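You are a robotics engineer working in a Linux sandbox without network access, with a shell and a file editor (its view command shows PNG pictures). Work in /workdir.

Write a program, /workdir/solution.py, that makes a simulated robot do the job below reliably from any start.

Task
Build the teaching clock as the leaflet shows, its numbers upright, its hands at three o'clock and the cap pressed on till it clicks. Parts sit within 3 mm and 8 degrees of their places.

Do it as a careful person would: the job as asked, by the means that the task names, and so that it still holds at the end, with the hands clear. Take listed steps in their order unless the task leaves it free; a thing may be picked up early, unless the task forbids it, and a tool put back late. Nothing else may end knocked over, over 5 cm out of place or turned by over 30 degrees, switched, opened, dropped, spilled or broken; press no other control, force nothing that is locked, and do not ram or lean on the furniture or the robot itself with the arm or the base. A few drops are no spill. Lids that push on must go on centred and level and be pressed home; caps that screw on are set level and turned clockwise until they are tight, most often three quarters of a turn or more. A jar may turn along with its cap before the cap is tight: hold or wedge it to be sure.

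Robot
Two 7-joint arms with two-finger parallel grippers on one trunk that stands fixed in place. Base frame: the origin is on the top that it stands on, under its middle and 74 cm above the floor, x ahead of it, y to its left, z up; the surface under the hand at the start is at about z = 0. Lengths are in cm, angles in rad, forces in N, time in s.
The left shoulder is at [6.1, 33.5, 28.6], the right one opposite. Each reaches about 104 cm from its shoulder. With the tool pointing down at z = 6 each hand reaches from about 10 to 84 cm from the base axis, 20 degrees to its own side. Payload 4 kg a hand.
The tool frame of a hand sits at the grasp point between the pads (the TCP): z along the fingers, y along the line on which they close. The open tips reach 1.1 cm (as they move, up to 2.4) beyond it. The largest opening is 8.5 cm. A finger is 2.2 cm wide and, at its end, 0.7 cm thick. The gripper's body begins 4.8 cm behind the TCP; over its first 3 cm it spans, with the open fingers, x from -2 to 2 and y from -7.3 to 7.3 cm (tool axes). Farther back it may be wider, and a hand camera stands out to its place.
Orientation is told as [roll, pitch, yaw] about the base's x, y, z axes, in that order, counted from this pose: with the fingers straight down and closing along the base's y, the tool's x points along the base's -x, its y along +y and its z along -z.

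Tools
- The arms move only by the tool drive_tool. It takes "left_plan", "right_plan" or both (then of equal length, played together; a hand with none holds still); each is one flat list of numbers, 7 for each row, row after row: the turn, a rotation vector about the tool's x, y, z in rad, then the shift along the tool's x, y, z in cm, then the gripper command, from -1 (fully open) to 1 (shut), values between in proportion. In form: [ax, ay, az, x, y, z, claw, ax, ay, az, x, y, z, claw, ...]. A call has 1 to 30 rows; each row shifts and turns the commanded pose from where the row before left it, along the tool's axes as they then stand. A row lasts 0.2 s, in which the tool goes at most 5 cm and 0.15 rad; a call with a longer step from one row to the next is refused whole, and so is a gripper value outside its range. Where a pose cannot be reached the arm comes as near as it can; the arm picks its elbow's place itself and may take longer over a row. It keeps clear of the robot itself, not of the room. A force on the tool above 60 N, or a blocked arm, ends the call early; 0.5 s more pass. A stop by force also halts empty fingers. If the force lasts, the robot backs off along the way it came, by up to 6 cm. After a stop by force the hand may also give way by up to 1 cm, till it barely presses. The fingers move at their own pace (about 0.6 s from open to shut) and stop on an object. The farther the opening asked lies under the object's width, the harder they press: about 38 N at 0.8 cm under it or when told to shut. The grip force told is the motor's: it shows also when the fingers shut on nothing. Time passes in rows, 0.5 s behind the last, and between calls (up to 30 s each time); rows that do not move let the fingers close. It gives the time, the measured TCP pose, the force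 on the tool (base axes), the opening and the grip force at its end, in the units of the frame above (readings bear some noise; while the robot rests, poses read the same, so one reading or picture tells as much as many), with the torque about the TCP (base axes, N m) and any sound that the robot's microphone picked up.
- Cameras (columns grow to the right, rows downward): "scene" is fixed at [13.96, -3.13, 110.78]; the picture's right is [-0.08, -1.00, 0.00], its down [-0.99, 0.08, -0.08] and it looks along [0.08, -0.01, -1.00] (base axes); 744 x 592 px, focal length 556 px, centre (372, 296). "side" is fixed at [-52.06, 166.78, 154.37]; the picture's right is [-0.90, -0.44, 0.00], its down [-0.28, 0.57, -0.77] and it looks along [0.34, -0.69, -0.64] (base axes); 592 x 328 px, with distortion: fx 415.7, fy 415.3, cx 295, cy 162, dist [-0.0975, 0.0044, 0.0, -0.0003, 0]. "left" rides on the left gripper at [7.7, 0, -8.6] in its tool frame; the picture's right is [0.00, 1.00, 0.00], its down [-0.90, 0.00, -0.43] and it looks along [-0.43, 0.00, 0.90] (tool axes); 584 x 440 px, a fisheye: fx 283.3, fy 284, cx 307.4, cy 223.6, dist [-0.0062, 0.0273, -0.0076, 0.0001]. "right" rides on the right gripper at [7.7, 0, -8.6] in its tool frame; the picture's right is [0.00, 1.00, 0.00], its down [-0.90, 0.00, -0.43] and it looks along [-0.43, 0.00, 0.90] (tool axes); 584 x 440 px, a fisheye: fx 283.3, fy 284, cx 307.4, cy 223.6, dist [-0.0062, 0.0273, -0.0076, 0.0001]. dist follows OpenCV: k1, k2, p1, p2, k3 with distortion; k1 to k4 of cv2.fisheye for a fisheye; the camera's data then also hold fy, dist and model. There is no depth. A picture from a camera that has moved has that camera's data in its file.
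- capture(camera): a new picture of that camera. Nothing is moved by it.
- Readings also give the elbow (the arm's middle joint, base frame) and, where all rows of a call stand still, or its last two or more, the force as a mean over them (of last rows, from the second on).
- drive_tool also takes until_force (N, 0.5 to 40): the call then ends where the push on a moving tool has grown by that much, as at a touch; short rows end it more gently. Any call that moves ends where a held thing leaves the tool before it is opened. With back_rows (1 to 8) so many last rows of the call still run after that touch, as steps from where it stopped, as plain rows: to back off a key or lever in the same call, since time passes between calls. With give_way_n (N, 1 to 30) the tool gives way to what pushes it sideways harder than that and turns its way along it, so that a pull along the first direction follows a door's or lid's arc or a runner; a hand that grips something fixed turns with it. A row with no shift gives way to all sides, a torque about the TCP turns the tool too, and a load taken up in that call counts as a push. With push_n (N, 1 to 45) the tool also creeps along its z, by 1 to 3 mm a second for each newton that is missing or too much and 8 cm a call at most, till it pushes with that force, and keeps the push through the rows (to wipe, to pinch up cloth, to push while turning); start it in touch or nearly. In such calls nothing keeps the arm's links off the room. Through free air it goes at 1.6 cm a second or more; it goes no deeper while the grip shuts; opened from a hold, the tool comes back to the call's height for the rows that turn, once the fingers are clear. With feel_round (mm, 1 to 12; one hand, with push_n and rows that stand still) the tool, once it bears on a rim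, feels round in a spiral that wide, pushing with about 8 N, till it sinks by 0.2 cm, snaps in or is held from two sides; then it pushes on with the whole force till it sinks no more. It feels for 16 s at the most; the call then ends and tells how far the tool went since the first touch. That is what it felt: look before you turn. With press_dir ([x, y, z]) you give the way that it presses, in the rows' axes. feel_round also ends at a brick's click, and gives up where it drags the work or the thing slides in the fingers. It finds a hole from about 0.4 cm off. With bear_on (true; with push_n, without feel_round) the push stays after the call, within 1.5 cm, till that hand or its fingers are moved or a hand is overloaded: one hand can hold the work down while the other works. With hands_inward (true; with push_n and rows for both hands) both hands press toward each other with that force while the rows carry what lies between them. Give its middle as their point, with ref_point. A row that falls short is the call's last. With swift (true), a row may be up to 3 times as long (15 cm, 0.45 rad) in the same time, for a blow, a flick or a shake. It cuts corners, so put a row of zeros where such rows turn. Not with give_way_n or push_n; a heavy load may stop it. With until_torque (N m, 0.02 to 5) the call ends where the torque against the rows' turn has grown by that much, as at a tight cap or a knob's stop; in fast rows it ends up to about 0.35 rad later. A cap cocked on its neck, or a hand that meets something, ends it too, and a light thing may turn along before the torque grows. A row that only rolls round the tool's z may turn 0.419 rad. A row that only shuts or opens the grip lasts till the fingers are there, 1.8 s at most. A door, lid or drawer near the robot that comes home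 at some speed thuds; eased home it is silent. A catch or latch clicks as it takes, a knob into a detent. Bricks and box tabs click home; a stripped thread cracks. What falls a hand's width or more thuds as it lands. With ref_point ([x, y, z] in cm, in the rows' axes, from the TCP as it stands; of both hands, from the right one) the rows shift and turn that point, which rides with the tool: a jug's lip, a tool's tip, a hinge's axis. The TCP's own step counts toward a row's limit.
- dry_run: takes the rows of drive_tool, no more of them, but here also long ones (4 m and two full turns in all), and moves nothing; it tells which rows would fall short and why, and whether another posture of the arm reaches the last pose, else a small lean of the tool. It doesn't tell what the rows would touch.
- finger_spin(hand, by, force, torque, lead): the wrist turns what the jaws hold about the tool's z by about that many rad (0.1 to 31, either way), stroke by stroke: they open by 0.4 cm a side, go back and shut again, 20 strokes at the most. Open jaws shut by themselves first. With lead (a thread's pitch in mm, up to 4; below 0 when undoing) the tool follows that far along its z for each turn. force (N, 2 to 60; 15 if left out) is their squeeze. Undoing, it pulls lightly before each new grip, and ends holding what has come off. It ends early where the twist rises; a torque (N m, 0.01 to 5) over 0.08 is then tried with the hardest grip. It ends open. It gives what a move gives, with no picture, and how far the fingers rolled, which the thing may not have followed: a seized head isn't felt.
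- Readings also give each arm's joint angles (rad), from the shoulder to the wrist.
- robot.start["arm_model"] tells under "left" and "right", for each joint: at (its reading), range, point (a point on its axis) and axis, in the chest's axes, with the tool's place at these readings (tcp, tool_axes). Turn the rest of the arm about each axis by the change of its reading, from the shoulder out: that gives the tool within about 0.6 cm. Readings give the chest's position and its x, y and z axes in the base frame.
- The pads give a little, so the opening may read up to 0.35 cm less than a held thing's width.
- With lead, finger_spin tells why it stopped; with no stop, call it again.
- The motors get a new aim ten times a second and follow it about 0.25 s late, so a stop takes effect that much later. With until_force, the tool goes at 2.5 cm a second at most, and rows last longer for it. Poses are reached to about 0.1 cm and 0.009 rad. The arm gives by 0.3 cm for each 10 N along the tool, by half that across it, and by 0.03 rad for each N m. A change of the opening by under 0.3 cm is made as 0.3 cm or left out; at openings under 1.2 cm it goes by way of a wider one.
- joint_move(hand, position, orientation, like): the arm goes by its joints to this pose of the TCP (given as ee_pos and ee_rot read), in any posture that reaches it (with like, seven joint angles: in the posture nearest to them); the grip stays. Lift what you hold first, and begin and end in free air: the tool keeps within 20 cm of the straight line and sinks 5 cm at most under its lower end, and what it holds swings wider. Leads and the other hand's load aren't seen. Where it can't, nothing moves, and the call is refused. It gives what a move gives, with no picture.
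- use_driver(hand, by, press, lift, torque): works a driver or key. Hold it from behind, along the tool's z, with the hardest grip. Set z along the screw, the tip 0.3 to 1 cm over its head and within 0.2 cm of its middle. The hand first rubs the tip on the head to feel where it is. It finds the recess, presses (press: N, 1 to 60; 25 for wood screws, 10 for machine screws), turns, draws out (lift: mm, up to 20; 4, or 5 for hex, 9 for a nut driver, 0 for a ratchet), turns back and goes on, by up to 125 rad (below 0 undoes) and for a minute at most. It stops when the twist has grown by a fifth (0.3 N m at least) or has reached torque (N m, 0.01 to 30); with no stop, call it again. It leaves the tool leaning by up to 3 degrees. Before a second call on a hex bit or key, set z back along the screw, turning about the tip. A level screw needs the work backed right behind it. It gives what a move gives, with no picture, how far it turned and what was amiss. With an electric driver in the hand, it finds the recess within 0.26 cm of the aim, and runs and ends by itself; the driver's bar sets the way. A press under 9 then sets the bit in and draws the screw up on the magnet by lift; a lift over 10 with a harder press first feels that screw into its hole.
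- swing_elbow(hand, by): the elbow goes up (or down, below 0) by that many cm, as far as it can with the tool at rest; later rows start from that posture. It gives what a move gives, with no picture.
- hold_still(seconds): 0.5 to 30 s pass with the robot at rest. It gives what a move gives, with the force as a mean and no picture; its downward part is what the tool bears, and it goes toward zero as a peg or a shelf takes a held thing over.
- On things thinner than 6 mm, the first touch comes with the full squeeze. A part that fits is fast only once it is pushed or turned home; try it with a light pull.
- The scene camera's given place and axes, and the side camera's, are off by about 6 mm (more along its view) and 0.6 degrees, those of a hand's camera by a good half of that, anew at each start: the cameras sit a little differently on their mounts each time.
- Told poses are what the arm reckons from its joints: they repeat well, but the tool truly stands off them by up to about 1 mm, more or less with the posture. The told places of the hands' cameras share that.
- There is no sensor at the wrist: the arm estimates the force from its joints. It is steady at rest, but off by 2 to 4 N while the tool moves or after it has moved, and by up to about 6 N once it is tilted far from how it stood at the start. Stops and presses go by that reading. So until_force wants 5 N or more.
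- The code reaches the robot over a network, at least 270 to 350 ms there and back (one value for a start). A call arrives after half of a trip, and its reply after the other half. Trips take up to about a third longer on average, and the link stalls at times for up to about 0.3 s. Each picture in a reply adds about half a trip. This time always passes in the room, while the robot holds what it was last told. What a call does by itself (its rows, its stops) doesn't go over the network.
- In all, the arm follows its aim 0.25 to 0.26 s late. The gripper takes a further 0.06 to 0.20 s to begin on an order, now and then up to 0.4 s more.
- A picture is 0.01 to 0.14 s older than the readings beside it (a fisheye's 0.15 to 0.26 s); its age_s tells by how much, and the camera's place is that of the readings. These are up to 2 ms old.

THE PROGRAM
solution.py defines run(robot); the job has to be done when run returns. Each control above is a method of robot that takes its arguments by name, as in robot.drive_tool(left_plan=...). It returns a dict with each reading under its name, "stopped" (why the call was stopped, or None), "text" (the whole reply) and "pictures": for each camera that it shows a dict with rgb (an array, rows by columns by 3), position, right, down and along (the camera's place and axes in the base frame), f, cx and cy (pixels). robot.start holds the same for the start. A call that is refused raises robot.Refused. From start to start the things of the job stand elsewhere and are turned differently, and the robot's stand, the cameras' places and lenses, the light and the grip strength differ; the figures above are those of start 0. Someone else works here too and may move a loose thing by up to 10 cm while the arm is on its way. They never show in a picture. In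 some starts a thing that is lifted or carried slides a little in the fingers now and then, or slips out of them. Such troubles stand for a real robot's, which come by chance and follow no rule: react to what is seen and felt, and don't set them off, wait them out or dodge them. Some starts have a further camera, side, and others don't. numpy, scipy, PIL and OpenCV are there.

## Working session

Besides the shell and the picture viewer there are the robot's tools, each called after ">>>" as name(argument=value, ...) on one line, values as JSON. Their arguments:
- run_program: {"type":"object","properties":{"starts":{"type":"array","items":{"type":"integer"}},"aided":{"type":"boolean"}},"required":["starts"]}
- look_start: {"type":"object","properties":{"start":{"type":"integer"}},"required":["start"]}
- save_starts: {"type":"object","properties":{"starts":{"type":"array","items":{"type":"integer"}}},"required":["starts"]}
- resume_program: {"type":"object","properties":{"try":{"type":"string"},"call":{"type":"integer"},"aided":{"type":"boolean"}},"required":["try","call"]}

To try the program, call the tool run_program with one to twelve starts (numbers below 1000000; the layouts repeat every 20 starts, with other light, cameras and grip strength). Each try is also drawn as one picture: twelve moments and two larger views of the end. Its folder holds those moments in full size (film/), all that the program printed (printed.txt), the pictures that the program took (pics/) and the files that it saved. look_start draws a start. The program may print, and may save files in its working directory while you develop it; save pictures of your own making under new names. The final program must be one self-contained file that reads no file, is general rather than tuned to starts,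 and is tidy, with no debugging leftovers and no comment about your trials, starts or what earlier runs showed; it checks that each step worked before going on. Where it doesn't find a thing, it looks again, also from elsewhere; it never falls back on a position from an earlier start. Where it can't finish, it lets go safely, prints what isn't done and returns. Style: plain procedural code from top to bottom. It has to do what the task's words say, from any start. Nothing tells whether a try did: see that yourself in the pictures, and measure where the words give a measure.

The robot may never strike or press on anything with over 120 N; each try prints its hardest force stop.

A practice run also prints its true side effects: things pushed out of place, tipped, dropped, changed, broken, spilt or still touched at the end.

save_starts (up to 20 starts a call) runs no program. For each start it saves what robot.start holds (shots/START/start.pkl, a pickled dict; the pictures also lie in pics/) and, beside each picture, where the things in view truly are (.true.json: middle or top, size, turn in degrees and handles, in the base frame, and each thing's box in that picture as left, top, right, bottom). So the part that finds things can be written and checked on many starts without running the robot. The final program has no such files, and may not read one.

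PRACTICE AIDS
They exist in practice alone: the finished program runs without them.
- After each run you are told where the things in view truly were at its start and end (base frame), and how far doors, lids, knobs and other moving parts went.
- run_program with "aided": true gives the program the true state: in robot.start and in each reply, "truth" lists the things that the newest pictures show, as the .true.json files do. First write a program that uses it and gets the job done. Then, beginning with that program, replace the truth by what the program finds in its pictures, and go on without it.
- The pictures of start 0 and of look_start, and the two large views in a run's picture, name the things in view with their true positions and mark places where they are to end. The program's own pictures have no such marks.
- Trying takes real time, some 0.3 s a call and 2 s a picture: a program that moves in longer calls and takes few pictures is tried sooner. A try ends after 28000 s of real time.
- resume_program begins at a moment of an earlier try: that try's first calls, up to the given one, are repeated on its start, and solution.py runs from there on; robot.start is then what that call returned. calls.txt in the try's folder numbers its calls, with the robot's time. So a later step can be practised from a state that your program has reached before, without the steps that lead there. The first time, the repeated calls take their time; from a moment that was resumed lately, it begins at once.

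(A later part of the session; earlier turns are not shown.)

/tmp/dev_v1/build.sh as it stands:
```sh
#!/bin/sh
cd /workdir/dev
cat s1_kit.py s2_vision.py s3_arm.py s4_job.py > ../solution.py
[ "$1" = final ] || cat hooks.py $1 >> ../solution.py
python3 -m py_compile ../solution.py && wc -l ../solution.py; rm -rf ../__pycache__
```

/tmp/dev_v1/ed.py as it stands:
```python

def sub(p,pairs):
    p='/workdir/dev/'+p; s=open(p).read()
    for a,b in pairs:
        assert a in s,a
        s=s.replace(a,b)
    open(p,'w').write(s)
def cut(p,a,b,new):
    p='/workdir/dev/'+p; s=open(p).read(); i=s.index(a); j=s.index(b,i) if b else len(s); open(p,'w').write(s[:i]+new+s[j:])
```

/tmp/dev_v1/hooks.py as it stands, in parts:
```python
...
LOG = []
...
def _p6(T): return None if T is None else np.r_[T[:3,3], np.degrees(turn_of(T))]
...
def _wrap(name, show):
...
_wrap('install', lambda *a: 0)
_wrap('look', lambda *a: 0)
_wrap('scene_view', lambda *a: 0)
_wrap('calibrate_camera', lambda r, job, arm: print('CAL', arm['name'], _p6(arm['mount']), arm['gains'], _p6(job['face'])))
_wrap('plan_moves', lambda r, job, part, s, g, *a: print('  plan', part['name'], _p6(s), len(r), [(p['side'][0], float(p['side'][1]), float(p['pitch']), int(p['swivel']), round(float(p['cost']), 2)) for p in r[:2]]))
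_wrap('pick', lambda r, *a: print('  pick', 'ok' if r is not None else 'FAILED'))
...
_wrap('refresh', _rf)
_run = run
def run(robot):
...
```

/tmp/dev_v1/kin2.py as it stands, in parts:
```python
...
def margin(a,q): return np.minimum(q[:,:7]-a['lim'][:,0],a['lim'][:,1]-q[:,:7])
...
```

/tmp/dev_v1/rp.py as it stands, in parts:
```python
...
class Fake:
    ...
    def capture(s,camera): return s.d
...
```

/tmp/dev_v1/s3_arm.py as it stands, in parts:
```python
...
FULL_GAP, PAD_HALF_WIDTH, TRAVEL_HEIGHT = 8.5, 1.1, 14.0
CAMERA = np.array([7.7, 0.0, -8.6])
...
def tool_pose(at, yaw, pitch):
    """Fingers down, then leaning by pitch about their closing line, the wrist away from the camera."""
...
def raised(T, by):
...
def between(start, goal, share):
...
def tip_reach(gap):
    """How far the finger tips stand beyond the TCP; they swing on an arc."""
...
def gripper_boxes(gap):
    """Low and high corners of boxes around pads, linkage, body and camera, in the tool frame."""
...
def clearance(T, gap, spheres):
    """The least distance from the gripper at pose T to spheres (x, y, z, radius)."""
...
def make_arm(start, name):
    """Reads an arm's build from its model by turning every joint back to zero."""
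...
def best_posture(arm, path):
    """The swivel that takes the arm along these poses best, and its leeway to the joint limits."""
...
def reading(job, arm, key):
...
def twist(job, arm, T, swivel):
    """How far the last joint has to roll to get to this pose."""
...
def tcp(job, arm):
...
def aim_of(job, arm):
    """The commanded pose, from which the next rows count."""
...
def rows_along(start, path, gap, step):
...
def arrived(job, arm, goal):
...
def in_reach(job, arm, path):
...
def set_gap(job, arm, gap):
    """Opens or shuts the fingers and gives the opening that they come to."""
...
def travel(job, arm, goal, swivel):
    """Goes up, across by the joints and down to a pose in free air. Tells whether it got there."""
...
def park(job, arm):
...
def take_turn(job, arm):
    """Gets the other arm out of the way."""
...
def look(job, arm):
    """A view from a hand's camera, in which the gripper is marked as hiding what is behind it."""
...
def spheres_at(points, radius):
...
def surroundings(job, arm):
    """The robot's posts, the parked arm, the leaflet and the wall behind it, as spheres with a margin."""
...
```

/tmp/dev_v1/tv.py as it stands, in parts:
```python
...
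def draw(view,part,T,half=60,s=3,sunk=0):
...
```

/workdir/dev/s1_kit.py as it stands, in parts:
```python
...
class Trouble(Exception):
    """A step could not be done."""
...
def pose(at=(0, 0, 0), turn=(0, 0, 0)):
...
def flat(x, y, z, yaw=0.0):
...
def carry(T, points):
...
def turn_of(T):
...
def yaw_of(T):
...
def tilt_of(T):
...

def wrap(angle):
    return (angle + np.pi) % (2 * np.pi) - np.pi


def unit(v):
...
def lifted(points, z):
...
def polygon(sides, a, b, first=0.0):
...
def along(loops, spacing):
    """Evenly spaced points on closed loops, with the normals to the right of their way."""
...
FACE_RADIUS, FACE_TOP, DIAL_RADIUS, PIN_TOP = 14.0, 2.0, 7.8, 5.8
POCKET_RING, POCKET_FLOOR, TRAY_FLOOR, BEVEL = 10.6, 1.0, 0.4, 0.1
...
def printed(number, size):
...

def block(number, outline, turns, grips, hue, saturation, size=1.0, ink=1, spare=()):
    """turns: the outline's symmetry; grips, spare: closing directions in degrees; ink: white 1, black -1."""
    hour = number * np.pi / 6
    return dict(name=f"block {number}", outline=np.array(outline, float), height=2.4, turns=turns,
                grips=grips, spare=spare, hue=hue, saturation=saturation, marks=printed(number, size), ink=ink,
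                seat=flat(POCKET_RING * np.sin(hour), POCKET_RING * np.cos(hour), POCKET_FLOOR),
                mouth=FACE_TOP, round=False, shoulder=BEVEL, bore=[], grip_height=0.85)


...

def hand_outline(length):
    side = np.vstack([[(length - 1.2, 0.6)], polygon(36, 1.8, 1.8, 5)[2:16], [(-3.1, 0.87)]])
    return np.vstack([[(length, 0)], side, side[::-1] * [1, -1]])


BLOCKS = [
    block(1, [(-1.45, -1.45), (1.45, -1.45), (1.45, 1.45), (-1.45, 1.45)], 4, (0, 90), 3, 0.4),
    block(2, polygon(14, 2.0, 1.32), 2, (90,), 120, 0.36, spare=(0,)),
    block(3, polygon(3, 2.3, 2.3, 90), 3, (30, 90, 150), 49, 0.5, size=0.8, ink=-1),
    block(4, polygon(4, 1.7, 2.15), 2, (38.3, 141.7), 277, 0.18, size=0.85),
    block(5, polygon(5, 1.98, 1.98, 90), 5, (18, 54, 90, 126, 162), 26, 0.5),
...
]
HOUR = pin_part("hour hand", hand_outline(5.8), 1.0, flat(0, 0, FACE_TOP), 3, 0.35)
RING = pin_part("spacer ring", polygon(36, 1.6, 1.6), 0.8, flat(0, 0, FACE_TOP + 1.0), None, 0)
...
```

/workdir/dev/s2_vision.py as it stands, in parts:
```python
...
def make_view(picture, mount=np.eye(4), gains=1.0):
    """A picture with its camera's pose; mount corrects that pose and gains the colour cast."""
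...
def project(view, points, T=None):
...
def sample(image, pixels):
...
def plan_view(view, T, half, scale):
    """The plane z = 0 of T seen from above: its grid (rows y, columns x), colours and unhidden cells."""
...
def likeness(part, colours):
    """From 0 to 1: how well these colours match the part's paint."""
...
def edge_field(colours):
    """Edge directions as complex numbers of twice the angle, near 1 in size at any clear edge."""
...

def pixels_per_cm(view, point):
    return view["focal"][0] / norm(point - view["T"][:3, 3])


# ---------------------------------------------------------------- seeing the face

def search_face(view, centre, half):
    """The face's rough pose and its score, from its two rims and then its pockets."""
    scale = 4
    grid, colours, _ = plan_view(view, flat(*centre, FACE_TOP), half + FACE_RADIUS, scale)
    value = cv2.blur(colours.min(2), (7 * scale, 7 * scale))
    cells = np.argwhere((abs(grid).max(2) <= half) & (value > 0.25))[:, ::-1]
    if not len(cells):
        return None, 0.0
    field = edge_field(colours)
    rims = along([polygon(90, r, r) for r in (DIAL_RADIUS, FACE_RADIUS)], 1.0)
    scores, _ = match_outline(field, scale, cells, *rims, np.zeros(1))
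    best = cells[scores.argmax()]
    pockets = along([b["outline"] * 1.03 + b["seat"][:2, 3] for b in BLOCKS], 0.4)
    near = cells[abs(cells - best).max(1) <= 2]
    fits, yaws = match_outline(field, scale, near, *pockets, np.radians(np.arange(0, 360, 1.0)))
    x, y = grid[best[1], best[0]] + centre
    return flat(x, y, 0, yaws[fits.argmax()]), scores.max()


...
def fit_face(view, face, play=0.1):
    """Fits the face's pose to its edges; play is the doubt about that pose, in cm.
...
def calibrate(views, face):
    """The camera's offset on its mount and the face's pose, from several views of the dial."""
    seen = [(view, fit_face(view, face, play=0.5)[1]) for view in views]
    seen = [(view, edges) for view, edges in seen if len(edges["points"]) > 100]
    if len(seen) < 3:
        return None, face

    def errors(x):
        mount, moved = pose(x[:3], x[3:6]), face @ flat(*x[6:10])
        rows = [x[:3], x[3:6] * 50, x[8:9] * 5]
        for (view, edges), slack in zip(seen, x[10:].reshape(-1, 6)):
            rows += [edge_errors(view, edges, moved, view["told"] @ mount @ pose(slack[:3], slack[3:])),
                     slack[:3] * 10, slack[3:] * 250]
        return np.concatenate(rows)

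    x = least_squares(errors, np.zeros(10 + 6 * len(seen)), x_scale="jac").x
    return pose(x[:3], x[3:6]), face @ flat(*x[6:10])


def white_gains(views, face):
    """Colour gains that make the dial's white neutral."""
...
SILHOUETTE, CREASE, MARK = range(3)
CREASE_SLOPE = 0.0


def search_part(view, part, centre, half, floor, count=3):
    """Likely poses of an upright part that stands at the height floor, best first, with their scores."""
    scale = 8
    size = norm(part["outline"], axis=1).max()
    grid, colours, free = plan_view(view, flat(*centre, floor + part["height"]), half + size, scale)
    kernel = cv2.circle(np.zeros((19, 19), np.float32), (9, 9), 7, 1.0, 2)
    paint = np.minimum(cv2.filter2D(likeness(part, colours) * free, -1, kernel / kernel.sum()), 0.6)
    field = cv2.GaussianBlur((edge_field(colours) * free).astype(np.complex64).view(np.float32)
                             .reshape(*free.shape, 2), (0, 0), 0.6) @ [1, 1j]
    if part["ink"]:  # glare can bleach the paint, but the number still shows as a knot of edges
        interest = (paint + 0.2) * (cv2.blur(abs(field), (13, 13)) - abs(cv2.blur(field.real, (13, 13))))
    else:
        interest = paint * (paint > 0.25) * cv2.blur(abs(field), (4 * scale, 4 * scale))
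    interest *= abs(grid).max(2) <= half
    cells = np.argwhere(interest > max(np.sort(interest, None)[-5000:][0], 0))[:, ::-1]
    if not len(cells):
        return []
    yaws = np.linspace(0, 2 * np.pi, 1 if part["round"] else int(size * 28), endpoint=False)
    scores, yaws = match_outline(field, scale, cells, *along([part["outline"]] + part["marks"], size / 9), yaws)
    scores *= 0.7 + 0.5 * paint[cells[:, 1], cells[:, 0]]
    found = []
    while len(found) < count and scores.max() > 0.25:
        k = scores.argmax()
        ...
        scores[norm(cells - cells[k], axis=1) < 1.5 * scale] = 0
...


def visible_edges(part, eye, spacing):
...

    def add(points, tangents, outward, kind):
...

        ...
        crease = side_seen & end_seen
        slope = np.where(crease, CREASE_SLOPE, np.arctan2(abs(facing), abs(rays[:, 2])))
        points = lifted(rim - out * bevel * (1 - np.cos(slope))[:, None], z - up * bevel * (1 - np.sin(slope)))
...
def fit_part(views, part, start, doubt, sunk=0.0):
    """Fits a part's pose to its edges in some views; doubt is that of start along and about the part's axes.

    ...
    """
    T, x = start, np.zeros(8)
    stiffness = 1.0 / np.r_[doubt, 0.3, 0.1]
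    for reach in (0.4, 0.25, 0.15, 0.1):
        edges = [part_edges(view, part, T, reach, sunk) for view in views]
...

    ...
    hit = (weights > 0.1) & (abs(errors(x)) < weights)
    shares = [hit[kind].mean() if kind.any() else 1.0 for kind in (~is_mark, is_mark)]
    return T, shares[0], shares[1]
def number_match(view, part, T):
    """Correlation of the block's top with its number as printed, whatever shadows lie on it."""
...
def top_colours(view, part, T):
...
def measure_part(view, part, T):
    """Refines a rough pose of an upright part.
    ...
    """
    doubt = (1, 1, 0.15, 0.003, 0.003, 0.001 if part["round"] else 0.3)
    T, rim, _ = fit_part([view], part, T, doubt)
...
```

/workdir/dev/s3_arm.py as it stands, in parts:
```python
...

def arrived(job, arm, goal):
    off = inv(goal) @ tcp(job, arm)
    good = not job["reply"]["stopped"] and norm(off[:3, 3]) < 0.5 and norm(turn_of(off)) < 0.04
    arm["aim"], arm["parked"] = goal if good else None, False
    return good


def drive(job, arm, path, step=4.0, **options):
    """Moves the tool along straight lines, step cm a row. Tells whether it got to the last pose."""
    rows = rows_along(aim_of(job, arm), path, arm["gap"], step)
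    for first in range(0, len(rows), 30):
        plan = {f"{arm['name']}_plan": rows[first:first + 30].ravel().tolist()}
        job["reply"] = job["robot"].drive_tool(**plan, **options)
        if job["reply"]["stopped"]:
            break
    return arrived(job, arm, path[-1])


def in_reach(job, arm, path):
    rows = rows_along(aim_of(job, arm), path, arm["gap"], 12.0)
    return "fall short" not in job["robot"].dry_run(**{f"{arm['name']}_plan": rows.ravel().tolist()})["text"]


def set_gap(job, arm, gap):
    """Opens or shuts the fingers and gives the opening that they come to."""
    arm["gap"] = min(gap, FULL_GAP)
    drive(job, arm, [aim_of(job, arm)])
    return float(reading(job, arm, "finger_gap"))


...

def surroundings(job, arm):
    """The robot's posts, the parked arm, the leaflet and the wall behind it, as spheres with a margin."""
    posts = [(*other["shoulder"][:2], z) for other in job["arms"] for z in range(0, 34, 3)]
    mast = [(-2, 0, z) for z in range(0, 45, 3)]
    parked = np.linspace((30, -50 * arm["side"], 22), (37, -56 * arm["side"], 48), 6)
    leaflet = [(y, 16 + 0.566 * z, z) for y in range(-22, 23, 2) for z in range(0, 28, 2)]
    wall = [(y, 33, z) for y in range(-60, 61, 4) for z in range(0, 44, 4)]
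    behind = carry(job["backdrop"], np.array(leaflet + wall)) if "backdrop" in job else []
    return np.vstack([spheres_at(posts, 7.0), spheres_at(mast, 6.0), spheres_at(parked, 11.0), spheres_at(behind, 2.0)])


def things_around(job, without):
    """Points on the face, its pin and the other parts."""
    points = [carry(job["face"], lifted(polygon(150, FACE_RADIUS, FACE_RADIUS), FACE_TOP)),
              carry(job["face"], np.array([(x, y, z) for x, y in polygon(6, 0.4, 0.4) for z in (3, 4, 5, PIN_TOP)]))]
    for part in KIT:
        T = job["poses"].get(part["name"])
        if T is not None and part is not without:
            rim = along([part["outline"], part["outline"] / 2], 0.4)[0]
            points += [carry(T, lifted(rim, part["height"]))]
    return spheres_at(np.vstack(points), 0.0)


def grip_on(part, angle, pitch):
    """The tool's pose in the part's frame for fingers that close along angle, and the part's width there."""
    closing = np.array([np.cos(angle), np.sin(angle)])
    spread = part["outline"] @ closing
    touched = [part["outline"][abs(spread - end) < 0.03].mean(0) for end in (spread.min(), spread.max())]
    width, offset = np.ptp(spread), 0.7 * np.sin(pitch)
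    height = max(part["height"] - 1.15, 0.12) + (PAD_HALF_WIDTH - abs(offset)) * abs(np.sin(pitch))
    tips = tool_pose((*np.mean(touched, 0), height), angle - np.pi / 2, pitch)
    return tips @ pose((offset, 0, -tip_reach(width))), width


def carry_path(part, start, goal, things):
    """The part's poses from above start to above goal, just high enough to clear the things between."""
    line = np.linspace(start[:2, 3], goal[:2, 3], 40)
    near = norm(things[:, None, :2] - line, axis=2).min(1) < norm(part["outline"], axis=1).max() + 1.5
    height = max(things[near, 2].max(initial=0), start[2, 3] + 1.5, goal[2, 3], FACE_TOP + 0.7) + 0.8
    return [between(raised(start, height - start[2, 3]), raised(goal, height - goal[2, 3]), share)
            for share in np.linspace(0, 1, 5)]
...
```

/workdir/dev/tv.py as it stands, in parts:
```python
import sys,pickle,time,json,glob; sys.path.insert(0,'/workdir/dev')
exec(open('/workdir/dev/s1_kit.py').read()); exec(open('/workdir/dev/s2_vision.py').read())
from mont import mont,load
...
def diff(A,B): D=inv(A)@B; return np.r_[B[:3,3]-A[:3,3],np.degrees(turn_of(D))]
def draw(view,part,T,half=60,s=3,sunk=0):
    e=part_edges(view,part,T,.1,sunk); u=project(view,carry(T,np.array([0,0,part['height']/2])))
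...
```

```bash
cd /workdir/dev; cp -r /workdir/dev /tmp/dev_v2 2>/dev/null
cat > /tmp/e1.py <<'EOF'
exec(open('/workdir/dev/ed.py').read())
sub('s1_kit.py',[
('''def wrap(angle):''','''def level(T):
    """The pose that T takes when it is stood upright by the shortest turn."""
    return flat(*T[:3, 3], yaw_of(pose(turn=unit(np.cross(T[:3, 2], (0, 0, 1))) * tilt_of(T)) @ T))


def wrap(angle):'''),
])
cut('s1_kit.py','def block(number','def hand_outline','''def pinches(outline, directions, cost=0.0):
    """Places for the fingers, for closing directions in degrees; poor places have a cost."""
    found = []
    for angle in np.radians(np.add.outer(directions, (0, 180)).ravel()):
        spread = outline @ [np.cos(angle), np.sin(angle)]
        touched = [outline[abs(spread - end) < 0.03].mean(0) for end in (spread.min(), spread.max())]
        found.append(dict(angle=angle, middle=np.mean(touched, 0), width=np.ptp(spread), cost=cost))
    return found


def block(number, outline, turns, grips, hue, saturation, size=1.0, ink=1, spare=()):
    """turns: the outline's symmetry; grips, spare: good and poor closing directions; ink: white 1, black -1."""
    outline, hour = np.array(outline, float), number * np.pi / 6
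    return dict(name=f"block {number}", kind="block", outline=outline, height=2.4, shoulder=BEVEL, turns=turns,
                hue=hue, saturation=saturation, ink=ink, marks=printed(number, size), bore=[],
                pinches=pinches(outline, grips) + pinches(outline, spare, 1.0), grip_height=0.95, mouth=FACE_TOP,
                seat=flat(POCKET_RING * np.sin(hour), POCKET_RING * np.cos(hour), POCKET_FLOOR))


def pin_part(name, kind, outline, height, seat, hue, saturation):
    bore, blade = [polygon(24, 0.47, 0.47)], np.array([(3.7, -0.66), (3.7, 0.66)])
    places = (pinches(outline, range(0, 180, 15)) if kind == "round"
              else pinches(outline, [90]) + pinches(blade, [90], 1.5))
    return dict(name=name, kind=kind, outline=outline, height=height, shoulder=BEVEL, turns=1,
                hue=hue, saturation=saturation, ink=0, marks=bore, bore=bore,
                pinches=places, grip_height=0.12, mouth=PIN_TOP, seat=seat)


''')
cut('s1_kit.py','HOUR = pin_part',None,'''HOUR = pin_part("hour hand", "hand", hand_outline(5.8), 1.0, flat(0, 0, FACE_TOP), 3, 0.35)
RING = pin_part("spacer ring", "round", polygon(36, 1.6, 1.6), 0.8, flat(0, 0, FACE_TOP + 1.0), None, 0)
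MINUTE = pin_part("minute hand", "hand", hand_outline(8.4), 1.0, flat(0, 0, FACE_TOP + 1.8, np.pi / 2), 218, 0.25)
CAP = pin_part("cap", "round", polygon(36, 1.3, 1.3), 1.6, flat(0, 0, FACE_TOP + 2.8), 49, 0.5)
CAP.update(marks=[], shoulder=0.45, grip_height=0.35)
KIT = BLOCKS + [HOUR, RING, MINUTE, CAP]  # in the leaflet's order


def underside(part, T):
    """The height of the part's lowest point."""
    return min(carry(T, lifted(part["outline"], z))[:, 2].min() for z in (0.0, part["height"]))
''')
sub('s2_vision.py',[
('CREASE_SLOPE = 0.0\n',''),
('np.where(crease, CREASE_SLOPE, ','np.where(crease, 0, '),
('1 if part["round"] else int','1 if part["kind"] == "round" else int'),
('''    doubt = (1, 1, 0.15, 0.003, 0.003, 0.001 if part["round"] else 0.3)''','''    doubt = (1, 1, 0.15, 0.003, 0.003, 0.3)'''),
('''    stiffness = 1.0 / np.r_[doubt, 0.3, 0.1]
''','''    stiffness = 1.0 / np.r_[doubt[:5], 0.001 if part["kind"] == "round" else doubt[5], 0.3, 0.1]
'''),
('if kind.any() else 1.0 for','if kind.any() else 0.5 for'),
('''def search_face(view, centre, half):
    """The face's rough pose and its score, from its two rims and then its pockets."""''',
'''def search_face(view, centre, half, yaws):
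    """The face's rough pose and its score, from its two rims and then its pockets."""'''),
('*pockets, np.radians(np.arange(0, 360, 1.0)))','*pockets, yaws)'),
('''    seen = [(view, fit_face(view, face, play=0.5)[1]) for view in views]
    seen = [(view, edges) for view, edges in seen if len(edges["points"]) > 100]
    if len(seen) < 3:
        return None, face
''','''    seen = [(view, fit_face(view, face, play=0.5)[1]) for view in views]
'''),
('''"""The camera's offset on its mount and the face's pose, from several views of the dial."""''',
 '''"""The camera's offset on its mount, the face's pose, and by how many cm the views of the dial disagree."""'''),
('''    return pose(x[:3], x[3:6]), face @ flat(*x[6:10])''','''    return pose(x[:3], x[3:6]), face @ flat(*x[6:10]), norm(x[10:].reshape(-1, 6)[:, :3], axis=1).max()'''),
('''def pixels_per_cm(view, point):
    return view["focal"][0] / norm(point - view["T"][:3, 3])
''','''def pixels_per_cm(view, point):
    return view["focal"][0] / norm(point - view["T"][:3, 3])


def masked(view, placed):
    """The view with these parts, given with their poses, marked as hiding what is behind them."""
    free = view["free"].copy()
    for part, T in placed:
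        for z in np.linspace(0, part["height"], 6):
            loop = [np.round(project(view, carry(T, lifted(part["outline"], z)))).astype(np.int32)]
            cv2.fillPoly(free, loop, 0)
            cv2.polylines(free, loop, True, 0, 3)
    return dict(view, free=free)
'''),
])
open('/workdir/dev/s2_vision.py','a').write('''

# ---------------------------------------------------------------- seeing a part that has fallen

def stray_paint(view, part, centre, half):
    """The middles of patches of the part's colour near centre, the clearest first."""
    grid, colours, free = plan_view(view, flat(*centre, FACE_TOP), half, 4)
    paint = likeness(part, colours) * free
    patches = cv2.blur(paint, (9, 9)) - cv2.blur(paint, (29, 29))
    tops = (patches > 0.2) & (patches == cv2.dilate(patches, np.ones((21, 21))))
    return grid[tops][np.argsort(-patches[tops])] + centre


def solid_edges(part):
    """Points on all edges of a part, the edges' directions, and the normals of the two faces at each."""
    outline, top, up = part["outline"], part["height"], np.array([0, 0, 1.0])
    rim, out = along([outline], 0.5)
    sides = lifted(unit(np.roll(outline, -1, 0) - outline)[:, ::-1] * [1, -1], 0.0)
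    groups = [(lifted(rim - out * bevel / 3, z - way * bevel / 3), np.cross(up, lifted(out, 0.0)), lifted(out, 0.0), way * up)
              for z, way, bevel in ((top, 1, part["shoulder"]), (0, -1, BEVEL))]
    groups += [(lifted(outline, z), up, sides, np.roll(sides, 1, 0)) for z in np.arange(0.3, top - part["shoulder"], 0.6)]
    return np.concatenate([np.stack(np.broadcast_arrays(*group)) for group in groups], 1)


def silhouette_scores(view, maps, edges, turns, places):
    """How well the silhouettes of many poses of a part lie on edges, with its paint inside and not outside."""
    points, tangents, first, second = edges
    eyes = np.einsum("nji,nj->ni", turns, view["T"][:3, 3] - places)
    n, k = np.nonzero((eyes @ first.T > (points * first).sum(1)) != (eyes @ second.T > (points * second).sum(1)))
    rays = unit(eyes[n] - points[k])
    outward = np.cross(tangents[k], rays)
    outward *= np.sign((outward * (first + second)[k]).sum(1))[:, None]
    length = norm(outward, axis=1)
    inner, outer = (project(view, np.einsum("nij,nj->ni", turns[n], points[k] + by * unit(outward)) + places[n])
                    for by in (-0.25, 0.25))
    inside, on, outside = (maps[tuple(np.clip(np.round(p[:, ::-1]), 0, np.array(maps.shape[:2]) - 1).astype(int).T)]
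                           for p in (inner, (inner + outer) / 2, outer))
    across = (unit(outer - inner) @ [1, 1j]) ** 2
    merit = on[:, 0] * across.real + on[:, 1] * across.imag + inside[:, 2] - 0.5 * outside[:, 2]
    return np.bincount(n, merit * length, len(places)) / (np.bincount(n, length, len(places)) + 1e-9)


def search_fallen(views, part, spot):
    """Likely poses of a part that lies any way up near a spot, by a random search that narrows down."""
    random, edges, count = np.random.default_rng(0), solid_edges(part), 6000
    layers = []
    for view in views:
        field = edge_field(view["image"])
        layers.append(np.dstack([field.real, field.imag, likeness(part, view["image"])]).astype(np.float32)
                      * view["free"][..., None])
    cells = np.stack(np.mgrid[-3:3.1:0.25, -3:3.1:0.25, 0.5:7:0.25], -1).reshape(625, -1, 3) + (*spot, 0)
    votes = sum(sample(cv2.GaussianBlur(layer[..., 2], (0, 0), 0.8 * pixels_per_cm(view, cells[312, 6])), project(view, cells))
                for view, layer in zip(views, layers))
    middle = np.array([0, 0, part["height"] / 2])
    turns = Rotation.from_quat(random.normal(size=(count, 4)))
    centres = np.tile(cells.reshape(-1, 3)[votes.argmax()], (count, 1))
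    for spread, kept in ((0.3, 600), (0.25, 300), (0.18, 150), (0.12, 100), (0.08, 60), (0.05, 40)):
        centres += random.normal(0, spread, centres.shape)
        turns = Rotation.from_rotvec(random.normal(0, spread * 0.6, centres.shape)) * turns
        places = centres - turns.apply(middle)
        scores = sum(silhouette_scores(view, cv2.GaussianBlur(layer, (0, 0), 10 * spread), edges, turns.as_matrix(), places)
                     for view, layer in zip(views, layers))
        best = np.argsort(-scores)[:kept]
        found = [pose(places[k], turns[k].as_rotvec()) for k in best[:40]]
        turns, centres = turns[np.resize(best, count // 2)], centres[np.resize(best, count // 2)]
    return found


def measure_fallen(views, part, spot):
    """The pose of a part that lies any way up near a spot, and how sure it is of that, from 0 to 1."""
    distinct, fits = [], []
    for T in search_fallen(views, part, spot):
        if len(distinct) < 3 and all(abs(T[:3, 2] @ other[:3, 2]) < 0.95 for other in distinct):
            distinct.append(T)
    mirrors = np.radians(np.arange(0, 180, 90))
    for T in distinct:
        for flip in [np.eye(4)] + [pose((0, 0, part["height"]), (np.pi * np.cos(a), np.pi * np.sin(a), 0)) for a in mirrors]:
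            for k in range(part["turns"]):
                fits.append(fit_part(views, part, T @ flip @ flat(0, 0, 0, 2 * np.pi * k / part["turns"]), (0.5,) * 3 + (0.2,) * 3))
    T, rim, marks = max(fits, key=lambda fit: fit[1] + 0.4 * fit[2])
    return T, rim
''')
cut('s3_arm.py','def arrived(','def in_reach','''def arrived(job, arm, goal):
    """Notes what the last call heard and where the next one starts from; tells whether it got to goal."""
    reply, off = job["reply"], inv(goal) @ tcp(job, arm)
    good = not reply["stopped"] and norm(off[:3, 3]) < 0.5 and norm(turn_of(off)) < 0.04
    pressing = not reply["stopped"] and norm(reading(job, arm, "wrist_force")) > 6
    arm["aim"], arm["parked"] = goal if pressing or good and norm(off[:3, 3]) < 0.25 else None, False
    job["sounds"] += str(reply.get("heard", ""))
    return good


def drive(job, arm, path, step=4.0, **options):
    """Moves the tool along straight lines, step cm a row. Tells whether it got to the last pose."""
    rows = rows_along(aim_of(job, arm), path, arm["gap"], step)
    for first in range(0, len(rows), 30):
        plan = {f"{arm['name']}_plan": rows[first:first + 30].ravel().tolist()}
        job["reply"] = job["robot"].drive_tool(**plan, **options)
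        if job["reply"]["stopped"]:
            break
    return arrived(job, arm, path[-1])


def feel_in(job, arm, force):
    """Feels round for the opening under the held part and pushes the part down into it."""
    here = aim_of(job, arm)
    drive(job, arm, [here] * 3, push_n=force, feel_round=3, press_dir=(-here[2, :3]).tolist())
    arm["aim"] = None


''')
cut('s3_arm.py','def surroundings',None,'''def surroundings(job, arm):
    """The robot's posts, the parked arm, the leaflet and the wall behind it, as spheres with a margin."""
    posts = [(*other["shoulder"][:2], z) for other in job["arms"] for z in range(0, 34, 3)]
    mast = [(-2, 0, z) for z in range(0, 45, 3)]
    parked = np.linspace((30, -50 * arm["side"], 22), (37, -56 * arm["side"], 48), 6)
    leaflet = [(y, 16 + 0.566 * z, z) for y in range(-22, 23, 2) for z in range(0, 28, 2)]
    wall = [(y, 33, z) for y in range(-90, 91, 4) for z in range(0, 48, 4)]
    behind = carry(job["backdrop"], np.array(leaflet + wall)) if "backdrop" in job else []
    return np.vstack([spheres_at(posts, 7.0), spheres_at(mast, 6.0), spheres_at(parked, 11.0), spheres_at(behind, 2.0)])


def other_parts(job, part):
    return [(other, job["poses"][other["name"]]) for other in KIT if other is not part and other["name"] in job["poses"]]


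def things_around(job, part):
    """Points on the pin and on all parts but this one."""
    points = [carry(job["face"], np.array([(x, y, z) for x, y in polygon(6, 0.4, 0.4) for z in (3, 4, 5, PIN_TOP)]))]
    for other, T in other_parts(job, part):
        rim, top = along([other["outline"]], 0.4)[0], other["height"]
        points += [carry(T, lifted(loop, z)) for loop, z in ((rim, 0.0), (rim, top / 2), (rim, top), (rim[::2] / 2, top))]
    return spheres_at(np.vstack(points), 0.0)


def headroom(job, T, gap):
    """How far the gripper at pose T stays above the face and the table."""
    boxes = gripper_boxes(gap)
    corners = carry(T, np.vstack([np.where(ends, boxes[:, 1], boxes[:, 0]) for ends in np.ndindex(2, 2, 2)]))
    over_face = norm(corners[:, :2] - job["face"][:2, 3], axis=1) < FACE_RADIUS
    return (corners[:, 2] - FACE_TOP * over_face).min()


def on_pin(job, part, T):
    return part["kind"] != "block" and norm(T[:2, 3] - job["face"][:2, 3]) < 0.5 and tilt_of(T) < 0.1


def route(job, part, start, goal):
    """The part's poses on its way: just high enough to clear what lies between, or round the pin."""
    poses = [between(start, goal, share) for share in np.linspace(0, 1, 5)]
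    if on_pin(job, part, start) and on_pin(job, part, goal):
        return poses
    things, line = things_around(job, part), np.linspace(start[:2, 3], goal[:2, 3], 40)
    near = norm(things[:, None, :2] - line, axis=2).min(1) < norm(part["outline"], axis=1).max() + 1.5
    height = max(things[near, 2].max(initial=0), underside(part, start) + 1.5, goal[2, 3], FACE_TOP + 0.7) + 0.8
    return [raised(T, height - underside(part, T)) for T in poses]


def grips_on(job, part):
    """Every way for a hand to hold the part, with the tool's pose in the part's frame."""
    grips = []
    for arm in job["arms"]:
        for index, pinch in enumerate(part["pinches"]):
            for pitch in np.round(np.arange(-0.45, 1.21, 0.15), 2):
                offset, side = 0.7 * np.sin(pitch), (part["name"], arm["name"], index)
                height = part["grip_height"] + (PAD_HALF_WIDTH - abs(offset)) * abs(np.sin(pitch))
                tips = tool_pose((*pinch["middle"], height), pinch["angle"] - np.pi / 2, pitch)
                dislike = 3 * abs(pitch - (0.3 if part["kind"] == "block" else 0.15)) + (pitch < -0.1) + pinch["cost"]
                grips.append(dict(arm=arm, grip=tips @ pose((offset, 0, -tip_reach(pinch["width"]))),
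                                  width=pinch["width"], dislike=dislike, side=side, way=(*side, pitch)))
    return grips


def plan_moves(job, part, start, goal, grips):
    """Those grips that take a part from start to goal, as plans, the best first."""
    path = [start, *route(job, part, start, goal), goal]
    things = things_around(job, part)
    things = things[np.min([norm(things[:, :2] - T[:2, 3], axis=1) for T in path], 0) < 16]
    rooms = {arm["name"]: surroundings(job, arm) for arm in job["arms"]}
    plans = []
    for grip in grips:
        arm, width, tools = grip["arm"], grip["width"], [T @ grip["grip"] for T in path]
        slope, low = abs(tools[0][2, 1]), min(headroom(job, T, width) for T in (tools[0], tools[-1]))
        if job["failures"][grip["way"]] or slope > 0.55 or low < -0.2 * part["height"] or tools[0][2, 2] > -0.3:
            continue
        swivel, leeway = best_posture(arm, tools)
        if leeway < 0.08:
            continue
        free = min(clearance(T, width, things) for T in tools)
        if free < 0.28 or min(clearance(T, width + 1.4, rooms[arm["name"]]) for T in tools) < 0:
            continue
        setbacks = job["failures"][grip["side"]]
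        cost = (grip["dislike"] + setbacks + 4 * slope - 2 * min(low, 0) - 3 * leeway - 2 * min(free, 1.0)
                + 0.08 * twist(job, arm, tools[0], swivel) + 0.03 * norm(start[:3, 3] - arm["shoulder"]))
        plans.append(dict(grip, start=start, goal=goal, swivel=swivel, cost=cost,
                          opening=width + np.clip(2 * free - 0.6, 0.5, 1.4 if setbacks < 1 else 0.6)))
    return sorted(plans, key=lambda plan: plan["cost"])


def seat_for(job, part, start):
    """The part's pose in the clock; a round part keeps the turn that it has."""
    seat = job["face"] @ part["seat"]
    return flat(*seat[:3, 3], yaw_of(level(start))) if part["kind"] == "round" else seat


def rest_poses(job, part, start):
    """Free places on the dial where a part can stand for a while, those with the least turn first."""
    rim, things = along([part["outline"]], 0.4)[0], things_around(job, part)
    middle = (rim.min(0) + rim.max(0)) / 2
    spots = carry(job["face"], lifted(polygon(8, 5, 5), FACE_TOP))
    for turn in np.radians([0, 45, -45, 90, -90, 135, -135, 180]):
        for spot in sorted(spots, key=lambda spot: norm(spot - start[:3, 3])):
            T = flat(*spot, yaw_of(level(start)) + turn) @ flat(*-middle, 0)
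            points = carry(T, lifted(rim, 0.0))[:, :2]
            if (norm(points - job["face"][:2, 3], axis=1).max() < DIAL_RADIUS + 0.4
                    and norm(points[:, None] - things[:, :2], axis=2).min() > 0.8):
                yield T


def plan_rest(job, part, onward):
    """A plan that stands the part on the dial, if onward so that it can go on to its seat; or None."""
    start = job["poses"][part["name"]]
    grips, choices = plan_moves(job, part, start, start, grips_on(job, part)), []
    for rest in rest_poses(job, part, start) if grips else ():
        for plan in plan_moves(job, part, start, rest, grips)[:1]:
            choices.append(plan)
    for plan in sorted(choices, key=lambda plan: plan["cost"]):
        rest = plan["goal"]
        if not onward or plan_moves(job, part, rest, seat_for(job, part, rest), grips_on(job, part)):
            return plan
    return None
''')
EOF
python3 /tmp/e1.py
cat > s4_job.py <<'EOF'


# ---------------------------------------------------------------- looking around

SIDES = ((0, 0), (0, 10), (0.8, -10), (-0.8, -10))  # the hand's yaw, and how far aside the camera stands
DIAL_VIEWS = ((0, 25, 0), (-0.8, 18, 3), (0.8, 18, -3), (1.6, 20, 2), (0, 18, 0), (-0.4, 22, -2))


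def scene_view(job):
    for arm in job["arms"]:
        park(job, arm)
    return make_view(job["robot"].capture(camera="scene")["pictures"]["scene"], gains=job["scene_gains"])


def look_down(job, arms, point, distance, liked_yaw, aside=0.0):
    """Brings a hand's camera over a point. Gives its view, or None if no hand gets there."""
    choices = []
    for arm in arms:
        room = surroundings(job, arm)
        for yaw in np.arange(-1.6, 1.7, 0.4):
            for pitch in (0.25, 0.45, 0.65):
                T = tool_pose(point, yaw, pitch) @ pose((0.24 * distance, aside, -0.97 * distance) - CAMERA)
                swivel, leeway = best_posture(arm, [T, raised(T, max(TRAVEL_HEIGHT - T[2, 3], 0))])
                if leeway > 0.1 and clearance(T, FULL_GAP, room) > 0:
                    cost = (pitch - leeway + 2 * abs(yaw - liked_yaw) + 0.03 * norm(point - arm["shoulder"])
                            + 0.08 * twist(job, arm, T, swivel))
                    choices.append((cost, arm, T, swivel))
    for _, arm, T, swivel in sorted(choices, key=lambda choice: choice[0])[:4]:
        take_turn(job, arm)
        arm["gap"] = FULL_GAP
        if travel(job, arm, T, swivel):
            return look(job, arm)
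    return None


def look_at(job, spot, attempt, distance):
    """Looks at a spot of the table: at first from above, and at each further attempt from another side."""
    return look_down(job, job["arms"], np.r_[spot[:2], 1.0], distance, *SIDES[attempt % len(SIDES)])


def set_face(job, face):
    job["face"] = flat(*face[:2, 3], 0, yaw_of(face))
    for part in KIT:
        if part["name"] in job["done"]:
            job["poses"][part["name"]] = job["face"] @ part["seat"]


def face_in(job, view):
    """The face's pose as this view shows it, or None if it is not about where it was."""
    face = fit_face(view, job["face"])[0]
    return fit_face(view, job["face"], play=0.5)[0] if face is None else face


def find_face(job, scene):
    """Finds the face with the scene camera, or else with a hand's camera, and looks at it closely."""
    if job["done"]:  # blocks hide the pockets that tell the hours apart
        yaws = yaw_of(job["face"]) + np.radians(np.arange(-14, 15))
    else:
        yaws = np.radians(np.arange(360))
    face, score = search_face(scene, (35, 0), 30, yaws)
    if score < 0.6:
        face, score = search_face(scene_view(job), (35, 0), 30, yaws)
    for attempt, spot in enumerate([(20, 0), (20, 20), (20, -20)] * 2):
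        if score >= 0.6:
            spot = face[:2, 3]
            job.setdefault("backdrop", face)
        view = look_at(job, spot, attempt, 26.0)
        face, score = search_face(view, spot, 20, yaws) if view else (None, 0)
        exact = fit_face(view, face, play=0.5)[0] if score >= 0.6 else None
        if exact is not None:
            job.setdefault("backdrop", exact)
            return set_face(job, exact)
    raise Trouble("the clock face was not found")


def calibrate_camera(job, arm):
    """Learns how this hand's camera sits on its mount and its colour cast, from four views of the dial."""
    views = []
    for yaw, distance, shift in DIAL_VIEWS * 3:
        before = job["face"]
        view = look_down(job, [arm], before[:3, 3] + (0, shift, FACE_TOP), distance, yaw * arm["side"])
        if view and fit_face(view, before, play=0.5)[0] is None:
            find_face(job, scene_view(job))
            views = views if norm(job["face"][:2, 3] - before[:2, 3]) < 1 else []
        elif view:
            views = views[-3:] + [view]
        if len(views) == 4:
            mount, face, discord = calibrate(views, job["face"])
            if discord < 0.12:
                arm["mount"] = mount
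                arm["gains"] = white_gains([dict(view, T=view["told"] @ mount) for view in views], face)
                return set_face(job, face)
    raise Trouble(f"the {arm['name']} hand's camera did not see the dial well enough")


def out_of_bounds(job, spot):
    """Whether a spot lies on the leaflet, which shows pictures of the parts, or at the wall."""
    x, y, _ = carry(inv(job["backdrop"]), np.r_[spot[:2], 0])
    return y > (15.5 if abs(x) < 24 else 28)


def standing_pose(job, view, part, rough, known=False):
    """The part's pose on the floor beneath it, if the view shows it upright near the rough pose.

    A known part that has not moved need only show its outline, as under glare.
    """
    T, sure, rim = measure_part(view, part, rough)
    floors = (FACE_TOP,) if norm(T[:2, 3] - job["face"][:2, 3]) < FACE_RADIUS else (0.0, TRAY_FLOOR)
    floor = min(floors, key=lambda z: abs(z - T[2, 3]))
    ray = carry(T, np.array([0, 0, part["height"]])) - view["T"][:3, 3]
    standing = flat(*(T[:3, 3] + ray / ray[2] * (floor - T[2, 3])), yaw_of(T))
    if sure > 0.75 and abs(floor - T[2, 3]) < 0.7 and not out_of_bounds(job, T[:2, 3]):
        return standing
    off = inv(rough) @ standing
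    return rough if known and rim > 0.5 and norm(off[:2, 3]) < 0.25 and abs(yaw_of(off)) < 0.06 else None


def seated_pose(job, view, part):
    """The part's pose if the view shows it in its pocket or on the pin, where a hand may point anywhere."""
    face = face_in(job, view)
    if face is None:
        return None
    above = [other for other in KIT[len(BLOCKS):] if other["name"] in job["done"] and other["seat"][2, 3] > part["seat"][2, 3]]
    view, seat = masked(view, [(other, face @ other["seat"]) for other in above]), face @ part["seat"]
    guesses = [seat, raised(seat, 0.6)] if part is CAP else [seat]
    if part["kind"] == "hand":
        turned = (seat @ flat(0, 0, 0, yaw) for yaw in np.radians(np.arange(0, 360, 3)))
        guesses.append(max(turned, key=lambda T: likeness(part, top_colours(view, part, T)).mean()))
    for guess in guesses:
        T, rim, _ = fit_part([view], part, guess, (0.3, 0.3, 0.3, 0.03, 0.03, 0.2), FACE_TOP - seat[2, 3])
        off = inv(guess) @ T
        known = number_match(view, part, T) > 0.6 if part["ink"] else likeness(part, top_colours(view, part, T)).mean() > 0.3
        if known and rim > 0.35 and norm(off[:2, 3]) < 0.3 and abs(off[2, 3]) < 0.4 and tilt_of(off) < 0.1:
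            return job["face"] @ inv(face) @ flat(*seat[:3, 3], yaw_of(T))
    return None


def note(job, part, T, fallen=False):
    """Keeps a part's pose, or with None that it has to be looked for."""
    name = part["name"]
    job["fallen"] = job["fallen"] | {name} if fallen else job["fallen"] - {name}
    if T is None:
        job["poses"].pop(name, None)
    else:
        job["poses"][name], job["last_seen"][name] = T, T[:2, 3]


def refresh(job, view, spot, half, target):
    """Checks the places of the loose parts around a spot, and looks for those that are not there."""
    for part in KIT:
        known = job["poses"].get(part["name"])
        if part["name"] in job["done"] or known is not None and norm(known[:2, 3] - spot[:2]) > half:
            continue
        T = seated_pose(job, view, part) if part is target and part["name"] in job["carried"] else None
        if T is None and known is not None and part["name"] not in job["fallen"]:
            T = standing_pose(job, view, part, known, True)
        if T is None:
            floors = [TRAY_FLOOR] + [FACE_TOP] * bool(norm(spot[:2] - job["face"][:2, 3]) < FACE_RADIUS + half)
            rough = [found for z in floors for found in search_part(view, part, spot[:2], half + 2, z, 2)]
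            tries = (standing_pose(job, view, part, T) for T, _ in sorted(rough, key=lambda found: -found[1]))
            T = next((T for T in tries if T is not None), None)
        if T is not None or part is target:
            note(job, part, T)


def scene_spots(job, view, part):
    """Where the scene camera sees something like the part that is not known to be another."""
    spots = [T[:2, 3] for T, _ in search_part(view, part, (32, 5), 62, TRAY_FLOOR, 6)]
    return [spot for spot in spots if not out_of_bounds(job, spot)
            and all(norm(spot - T[:2, 3]) > 2.5 for _, T in other_parts(job, part))][:3]


def spots_to_search(job, part):
    last = job["last_seen"].get(part["name"])
    if last is not None:
        yield last
    yield from scene_spots(job, scene_view(job), part)
    table = np.array([(x, y) for x in (14, 30, 46) for y in range(-54, 55, 18)], float)
    first = job["face"][:2, 3] if last is None else last
    yield from (spot for spot in sorted(table, key=lambda spot: norm(spot - first)) if not out_of_bounds(job, spot))


def look_closely(job, part, spot, from_above):
    """Looks at a spot from three sides for a part that may be leaning or lying there."""
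    views = [from_above]
    for attempt in (1, 2, 3):
        view = look_at(job, spot, attempt, 18.0)
        if view:
            refresh(job, view, spot, 8, part)
            if part["name"] in job["poses"]:
                return
            views.append(view)
    if len(views) >= 3:
        T, sure = measure_fallen([masked(view, other_parts(job, part)) for view in views], part, spot)
        if sure > 0.55 and underside(part, T) > -0.5:
            note(job, part, T, fallen=True)


def locate(job, part):
    """Looks for a part where it was last seen, where the scene camera suggests, and then everywhere."""
    name, searched = part["name"], []
    for spot in spots_to_search(job, part) if name not in job["poses"] else ():
        view = look_at(job, spot, 0, 23.0)
        if view:
            refresh(job, view, spot, 15, part)
            patches = stray_paint(masked(view, other_parts(job, part)), part, spot, 15)
            for patch in [*patches[:2], spot][:2 if searched else 3]:
                if name not in job["poses"] and not out_of_bounds(job, patch) and all(norm(patch - p) > 3 for p in searched):
                    searched.append(patch)
                    look_closely(job, part, patch, view)
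        if name in job["poses"]:
            break
    if name not in job["poses"]:
        raise Trouble(f"the {name} was not found")


# ---------------------------------------------------------------- moving a part

def holds(job, plan):
    return abs(reading(job, plan["arm"], "finger_gap") - plan["width"]) < 0.55


def drawn_back(tool, by):
    """The tool's pose when it is drawn upward in the plane of its pads."""
    return pose(by * unit((0, 0, 1) - tool[:3, 1] * tool[2, 1])) @ tool


def pick(job, part, plan):
    """Takes a last look from just above the part and grips it. Gives its pose in the tool's frame, or None."""
    arm, name, planned = plan["arm"], part["name"], plan["start"]
    lift = 4.3 - part["grip_height"]
    take_turn(job, arm)
    arm["gap"] = plan["opening"]
    if not travel(job, arm, drawn_back(planned @ plan["grip"], lift), plan["swivel"]):
        job["failures"][plan["way"]] += 1
        return None
    if name not in job["fallen"]:
        refresh(job, look(job, arm), planned[:2, 3], 9, part)
    start = job["poses"].get(name)
    job["failures"][plan["side"]] += 0.3
    if start is None or norm(start[:3, 3] - planned[:3, 3]) > 1 or norm(turn_of(inv(planned) @ start)) > 0.15:
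        return None
    tool = start @ plan["grip"]
    if clearance(tool, plan["opening"], things_around(job, part)) <= 0:
        return None
    whole_way = [start, *route(job, part, start, plan["goal"]), plan["goal"]]
    if not in_reach(job, arm, [T @ plan["grip"] for T in whole_way]):
        job["failures"][plan["way"]] += 1
        return None
    if not drive(job, arm, [drawn_back(tool, lift - 0.5), tool], step=0.4, until_force=10):
        drive(job, arm, [drawn_back(tcp(job, arm), 0.15)])
    if norm(tcp(job, arm)[:3, 3] - tool[:3, 3]) < 0.15 + 0.2 * part["height"]:
        set_gap(job, arm, 0)
        if holds(job, plan):
            job["carried"].add(name)
            return inv(tcp(job, arm)) @ start
        set_gap(job, arm, plan["opening"])
    drive(job, arm, [drawn_back(tool, lift)], step=1.0)
    job["failures"][plan["side"]] += 0.7
    note(job, part, None)
    return None


def transport(job, part, plan, hold, goal):
    """Carries the held part to above goal. Tells whether it is still in the fingers."""
    path = route(job, part, tcp(job, plan["arm"]) @ hold, goal)
    drive(job, plan["arm"], [T @ inv(hold) for T in path], step=0.3 if on_pin(job, part, path[2]) else 3.0)
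    return holds(job, plan)


def let_go(job, part, plan, hold):
    """Opens the fingers and lifts them clear; the part then has to be looked at again."""
    arm = plan["arm"]
    note(job, part, tcp(job, arm) @ hold)
    note(job, part, None)
    set_gap(job, arm, min(plan["opening"], plan["width"] + 0.8))
    drive(job, arm, [raised(tcp(job, arm), 3.0)], step=1.0)


def set_down(job, part, plan, hold, goal):
    """Carries the held part to goal and lowers it till it touches."""
    if transport(job, part, plan, hold, goal) and not on_pin(job, part, goal):
        drive(job, plan["arm"], [raised(goal, -0.4) @ inv(hold)], step=0.2, until_force=6)


def sight_hold(view, part, tool, hold):
    """The part's pose in the tool's frame as the view shows it, for it may have slid in the fingers."""
    T, rim, marks = fit_part([view], part, tool @ hold, (0.5, 0.5, 0.2, 0.01, 0.01, 0.2))
    if rim > 0.65 and marks > 0.4:
        return inv(tool) @ T
    slides = [pose((x, 0, z), (0, turn, 0)) for x in (-0.5, 0, 0.5) for z in (-0.5, 0, 0.5) for turn in (-0.15, 0, 0.15)]
    fits = [fit_part([view], part, tool @ slide @ hold, (0.5, 0.5, 0.3, 0.05, 0.05, 0.2)) for slide in slides]
    slid, slid_rim, slid_marks = max(fits, key=lambda fit: fit[1] + fit[2])
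    if slid_rim > max(rim + 0.2, 0.6) and slid_marks > 0.4:
        return inv(tool) @ slid
    return inv(tool) @ T if rim > 0.4 and marks > 0.4 else hold


def insert(job, part, plan, hold):
    """Lines the held part up with its seat by sight and lowers it in. Gives whether it went in, and the hold."""
    arm, depth, tries = plan["arm"], part["mouth"] - part["seat"][2, 3], 0
    for _ in range(5):
        view = look(job, arm)
        hold, face = sight_hold(view, part, tcp(job, arm), hold), face_in(job, view)
        if face is None or tries == 2:
            break
        set_face(job, face)
        held = tcp(job, arm) @ hold
        goal = face @ inv(job["face"]) @ seat_for(job, part, held)
        tool, off = goal @ inv(hold), inv(goal) @ held
        if norm(off[:2, 3]) > 0.4 or norm(turn_of(off)) > 0.06:
            drive(job, arm, [raised(tool, max(off[2, 3], depth + 0.6))], step=1.0)
        else:
            tries += 1
            drive(job, arm, [raised(tool, depth + 0.35)], step=1.0)
            drive(job, arm, [raised(tool, 0.1)], step=0.12, until_force=7)
            if holds(job, plan) and (tcp(job, arm)[2, 3] - tool[2, 3] > 0.4 or part is CAP):
                feel_in(job, arm, 25 if part is CAP else 10)
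            if holds(job, plan) and tcp(job, arm)[2, 3] - tool[2, 3] < (0.8 if part is CAP else 0.45):
                return True, hold
            if holds(job, plan):
                drive(job, arm, [raised(tcp(job, arm), tool[2, 3] + depth + 0.8 - tcp(job, arm)[2, 3])], step=0.5)
        if not holds(job, plan):
            break
    return False, hold


def put_in(job, part, plan):
    """Takes a part to its seat; if it does not go in, puts it back."""
    hold = pick(job, part, plan)
    if hold is None:
        return
    start, went_in, job["sounds"] = job["poses"][part["name"]], False, ""
    if transport(job, part, plan, hold, plan["goal"]):
        went_in, hold = insert(job, part, plan, hold)
    stuck = not went_in and holds(job, plan)
    if stuck:
        set_down(job, part, plan, hold, start)
    let_go(job, part, plan, hold)
    if went_in:
        note(job, part, seated_pose(job, look(job, plan["arm"]), part))
    if stuck:
        find_face(job, scene_view(job))


def shift(job, part, plan):
    """Stands a part somewhere else, or turns a hand on the pin."""
    hold = pick(job, part, plan)
    if hold is not None:
        set_down(job, part, plan, hold, plan["goal"])
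        let_go(job, part, plan, hold)
        job["failures"].clear()


def has_clicked(job):
    return "snap" in job["sounds"] or "click" in job["sounds"]


def press_cap(job):
    """Presses on the cap with the tips of the shut fingers, harder each time, till it clicks."""
    top = job["face"][:3, 3] + (0, 0, CAP["seat"][2, 3] + CAP["height"] + tip_reach(0))
    choices = [(arm, tool_pose(top, yaw, 0)) for arm in job["arms"] for yaw in np.arange(-1.5, 1.6, 0.5)]
    for arm, tool in sorted(choices, key=lambda choice: -best_posture(choice[0], [choice[1], raised(choice[1], 5)])[1]):
        swivel, leeway = best_posture(arm, [tool, raised(tool, 5)])
        if leeway > 0.08 and clearance(tool, FULL_GAP, surroundings(job, arm)) > 0:
            take_turn(job, arm)
            arm["gap"] = 0
            if travel(job, arm, raised(tool, 2.0), swivel):
                drive(job, arm, [tool], step=0.15, until_force=7)
                touch = tcp(job, arm)
                for depth in np.arange(1.0, 3.3, 0.2):
                    drive(job, arm, [raised(touch, -depth)], step=0.1)
                    if has_clicked(job) or job["reply"]["stopped"] or reading(job, arm, "wrist_force")[2] > 50:
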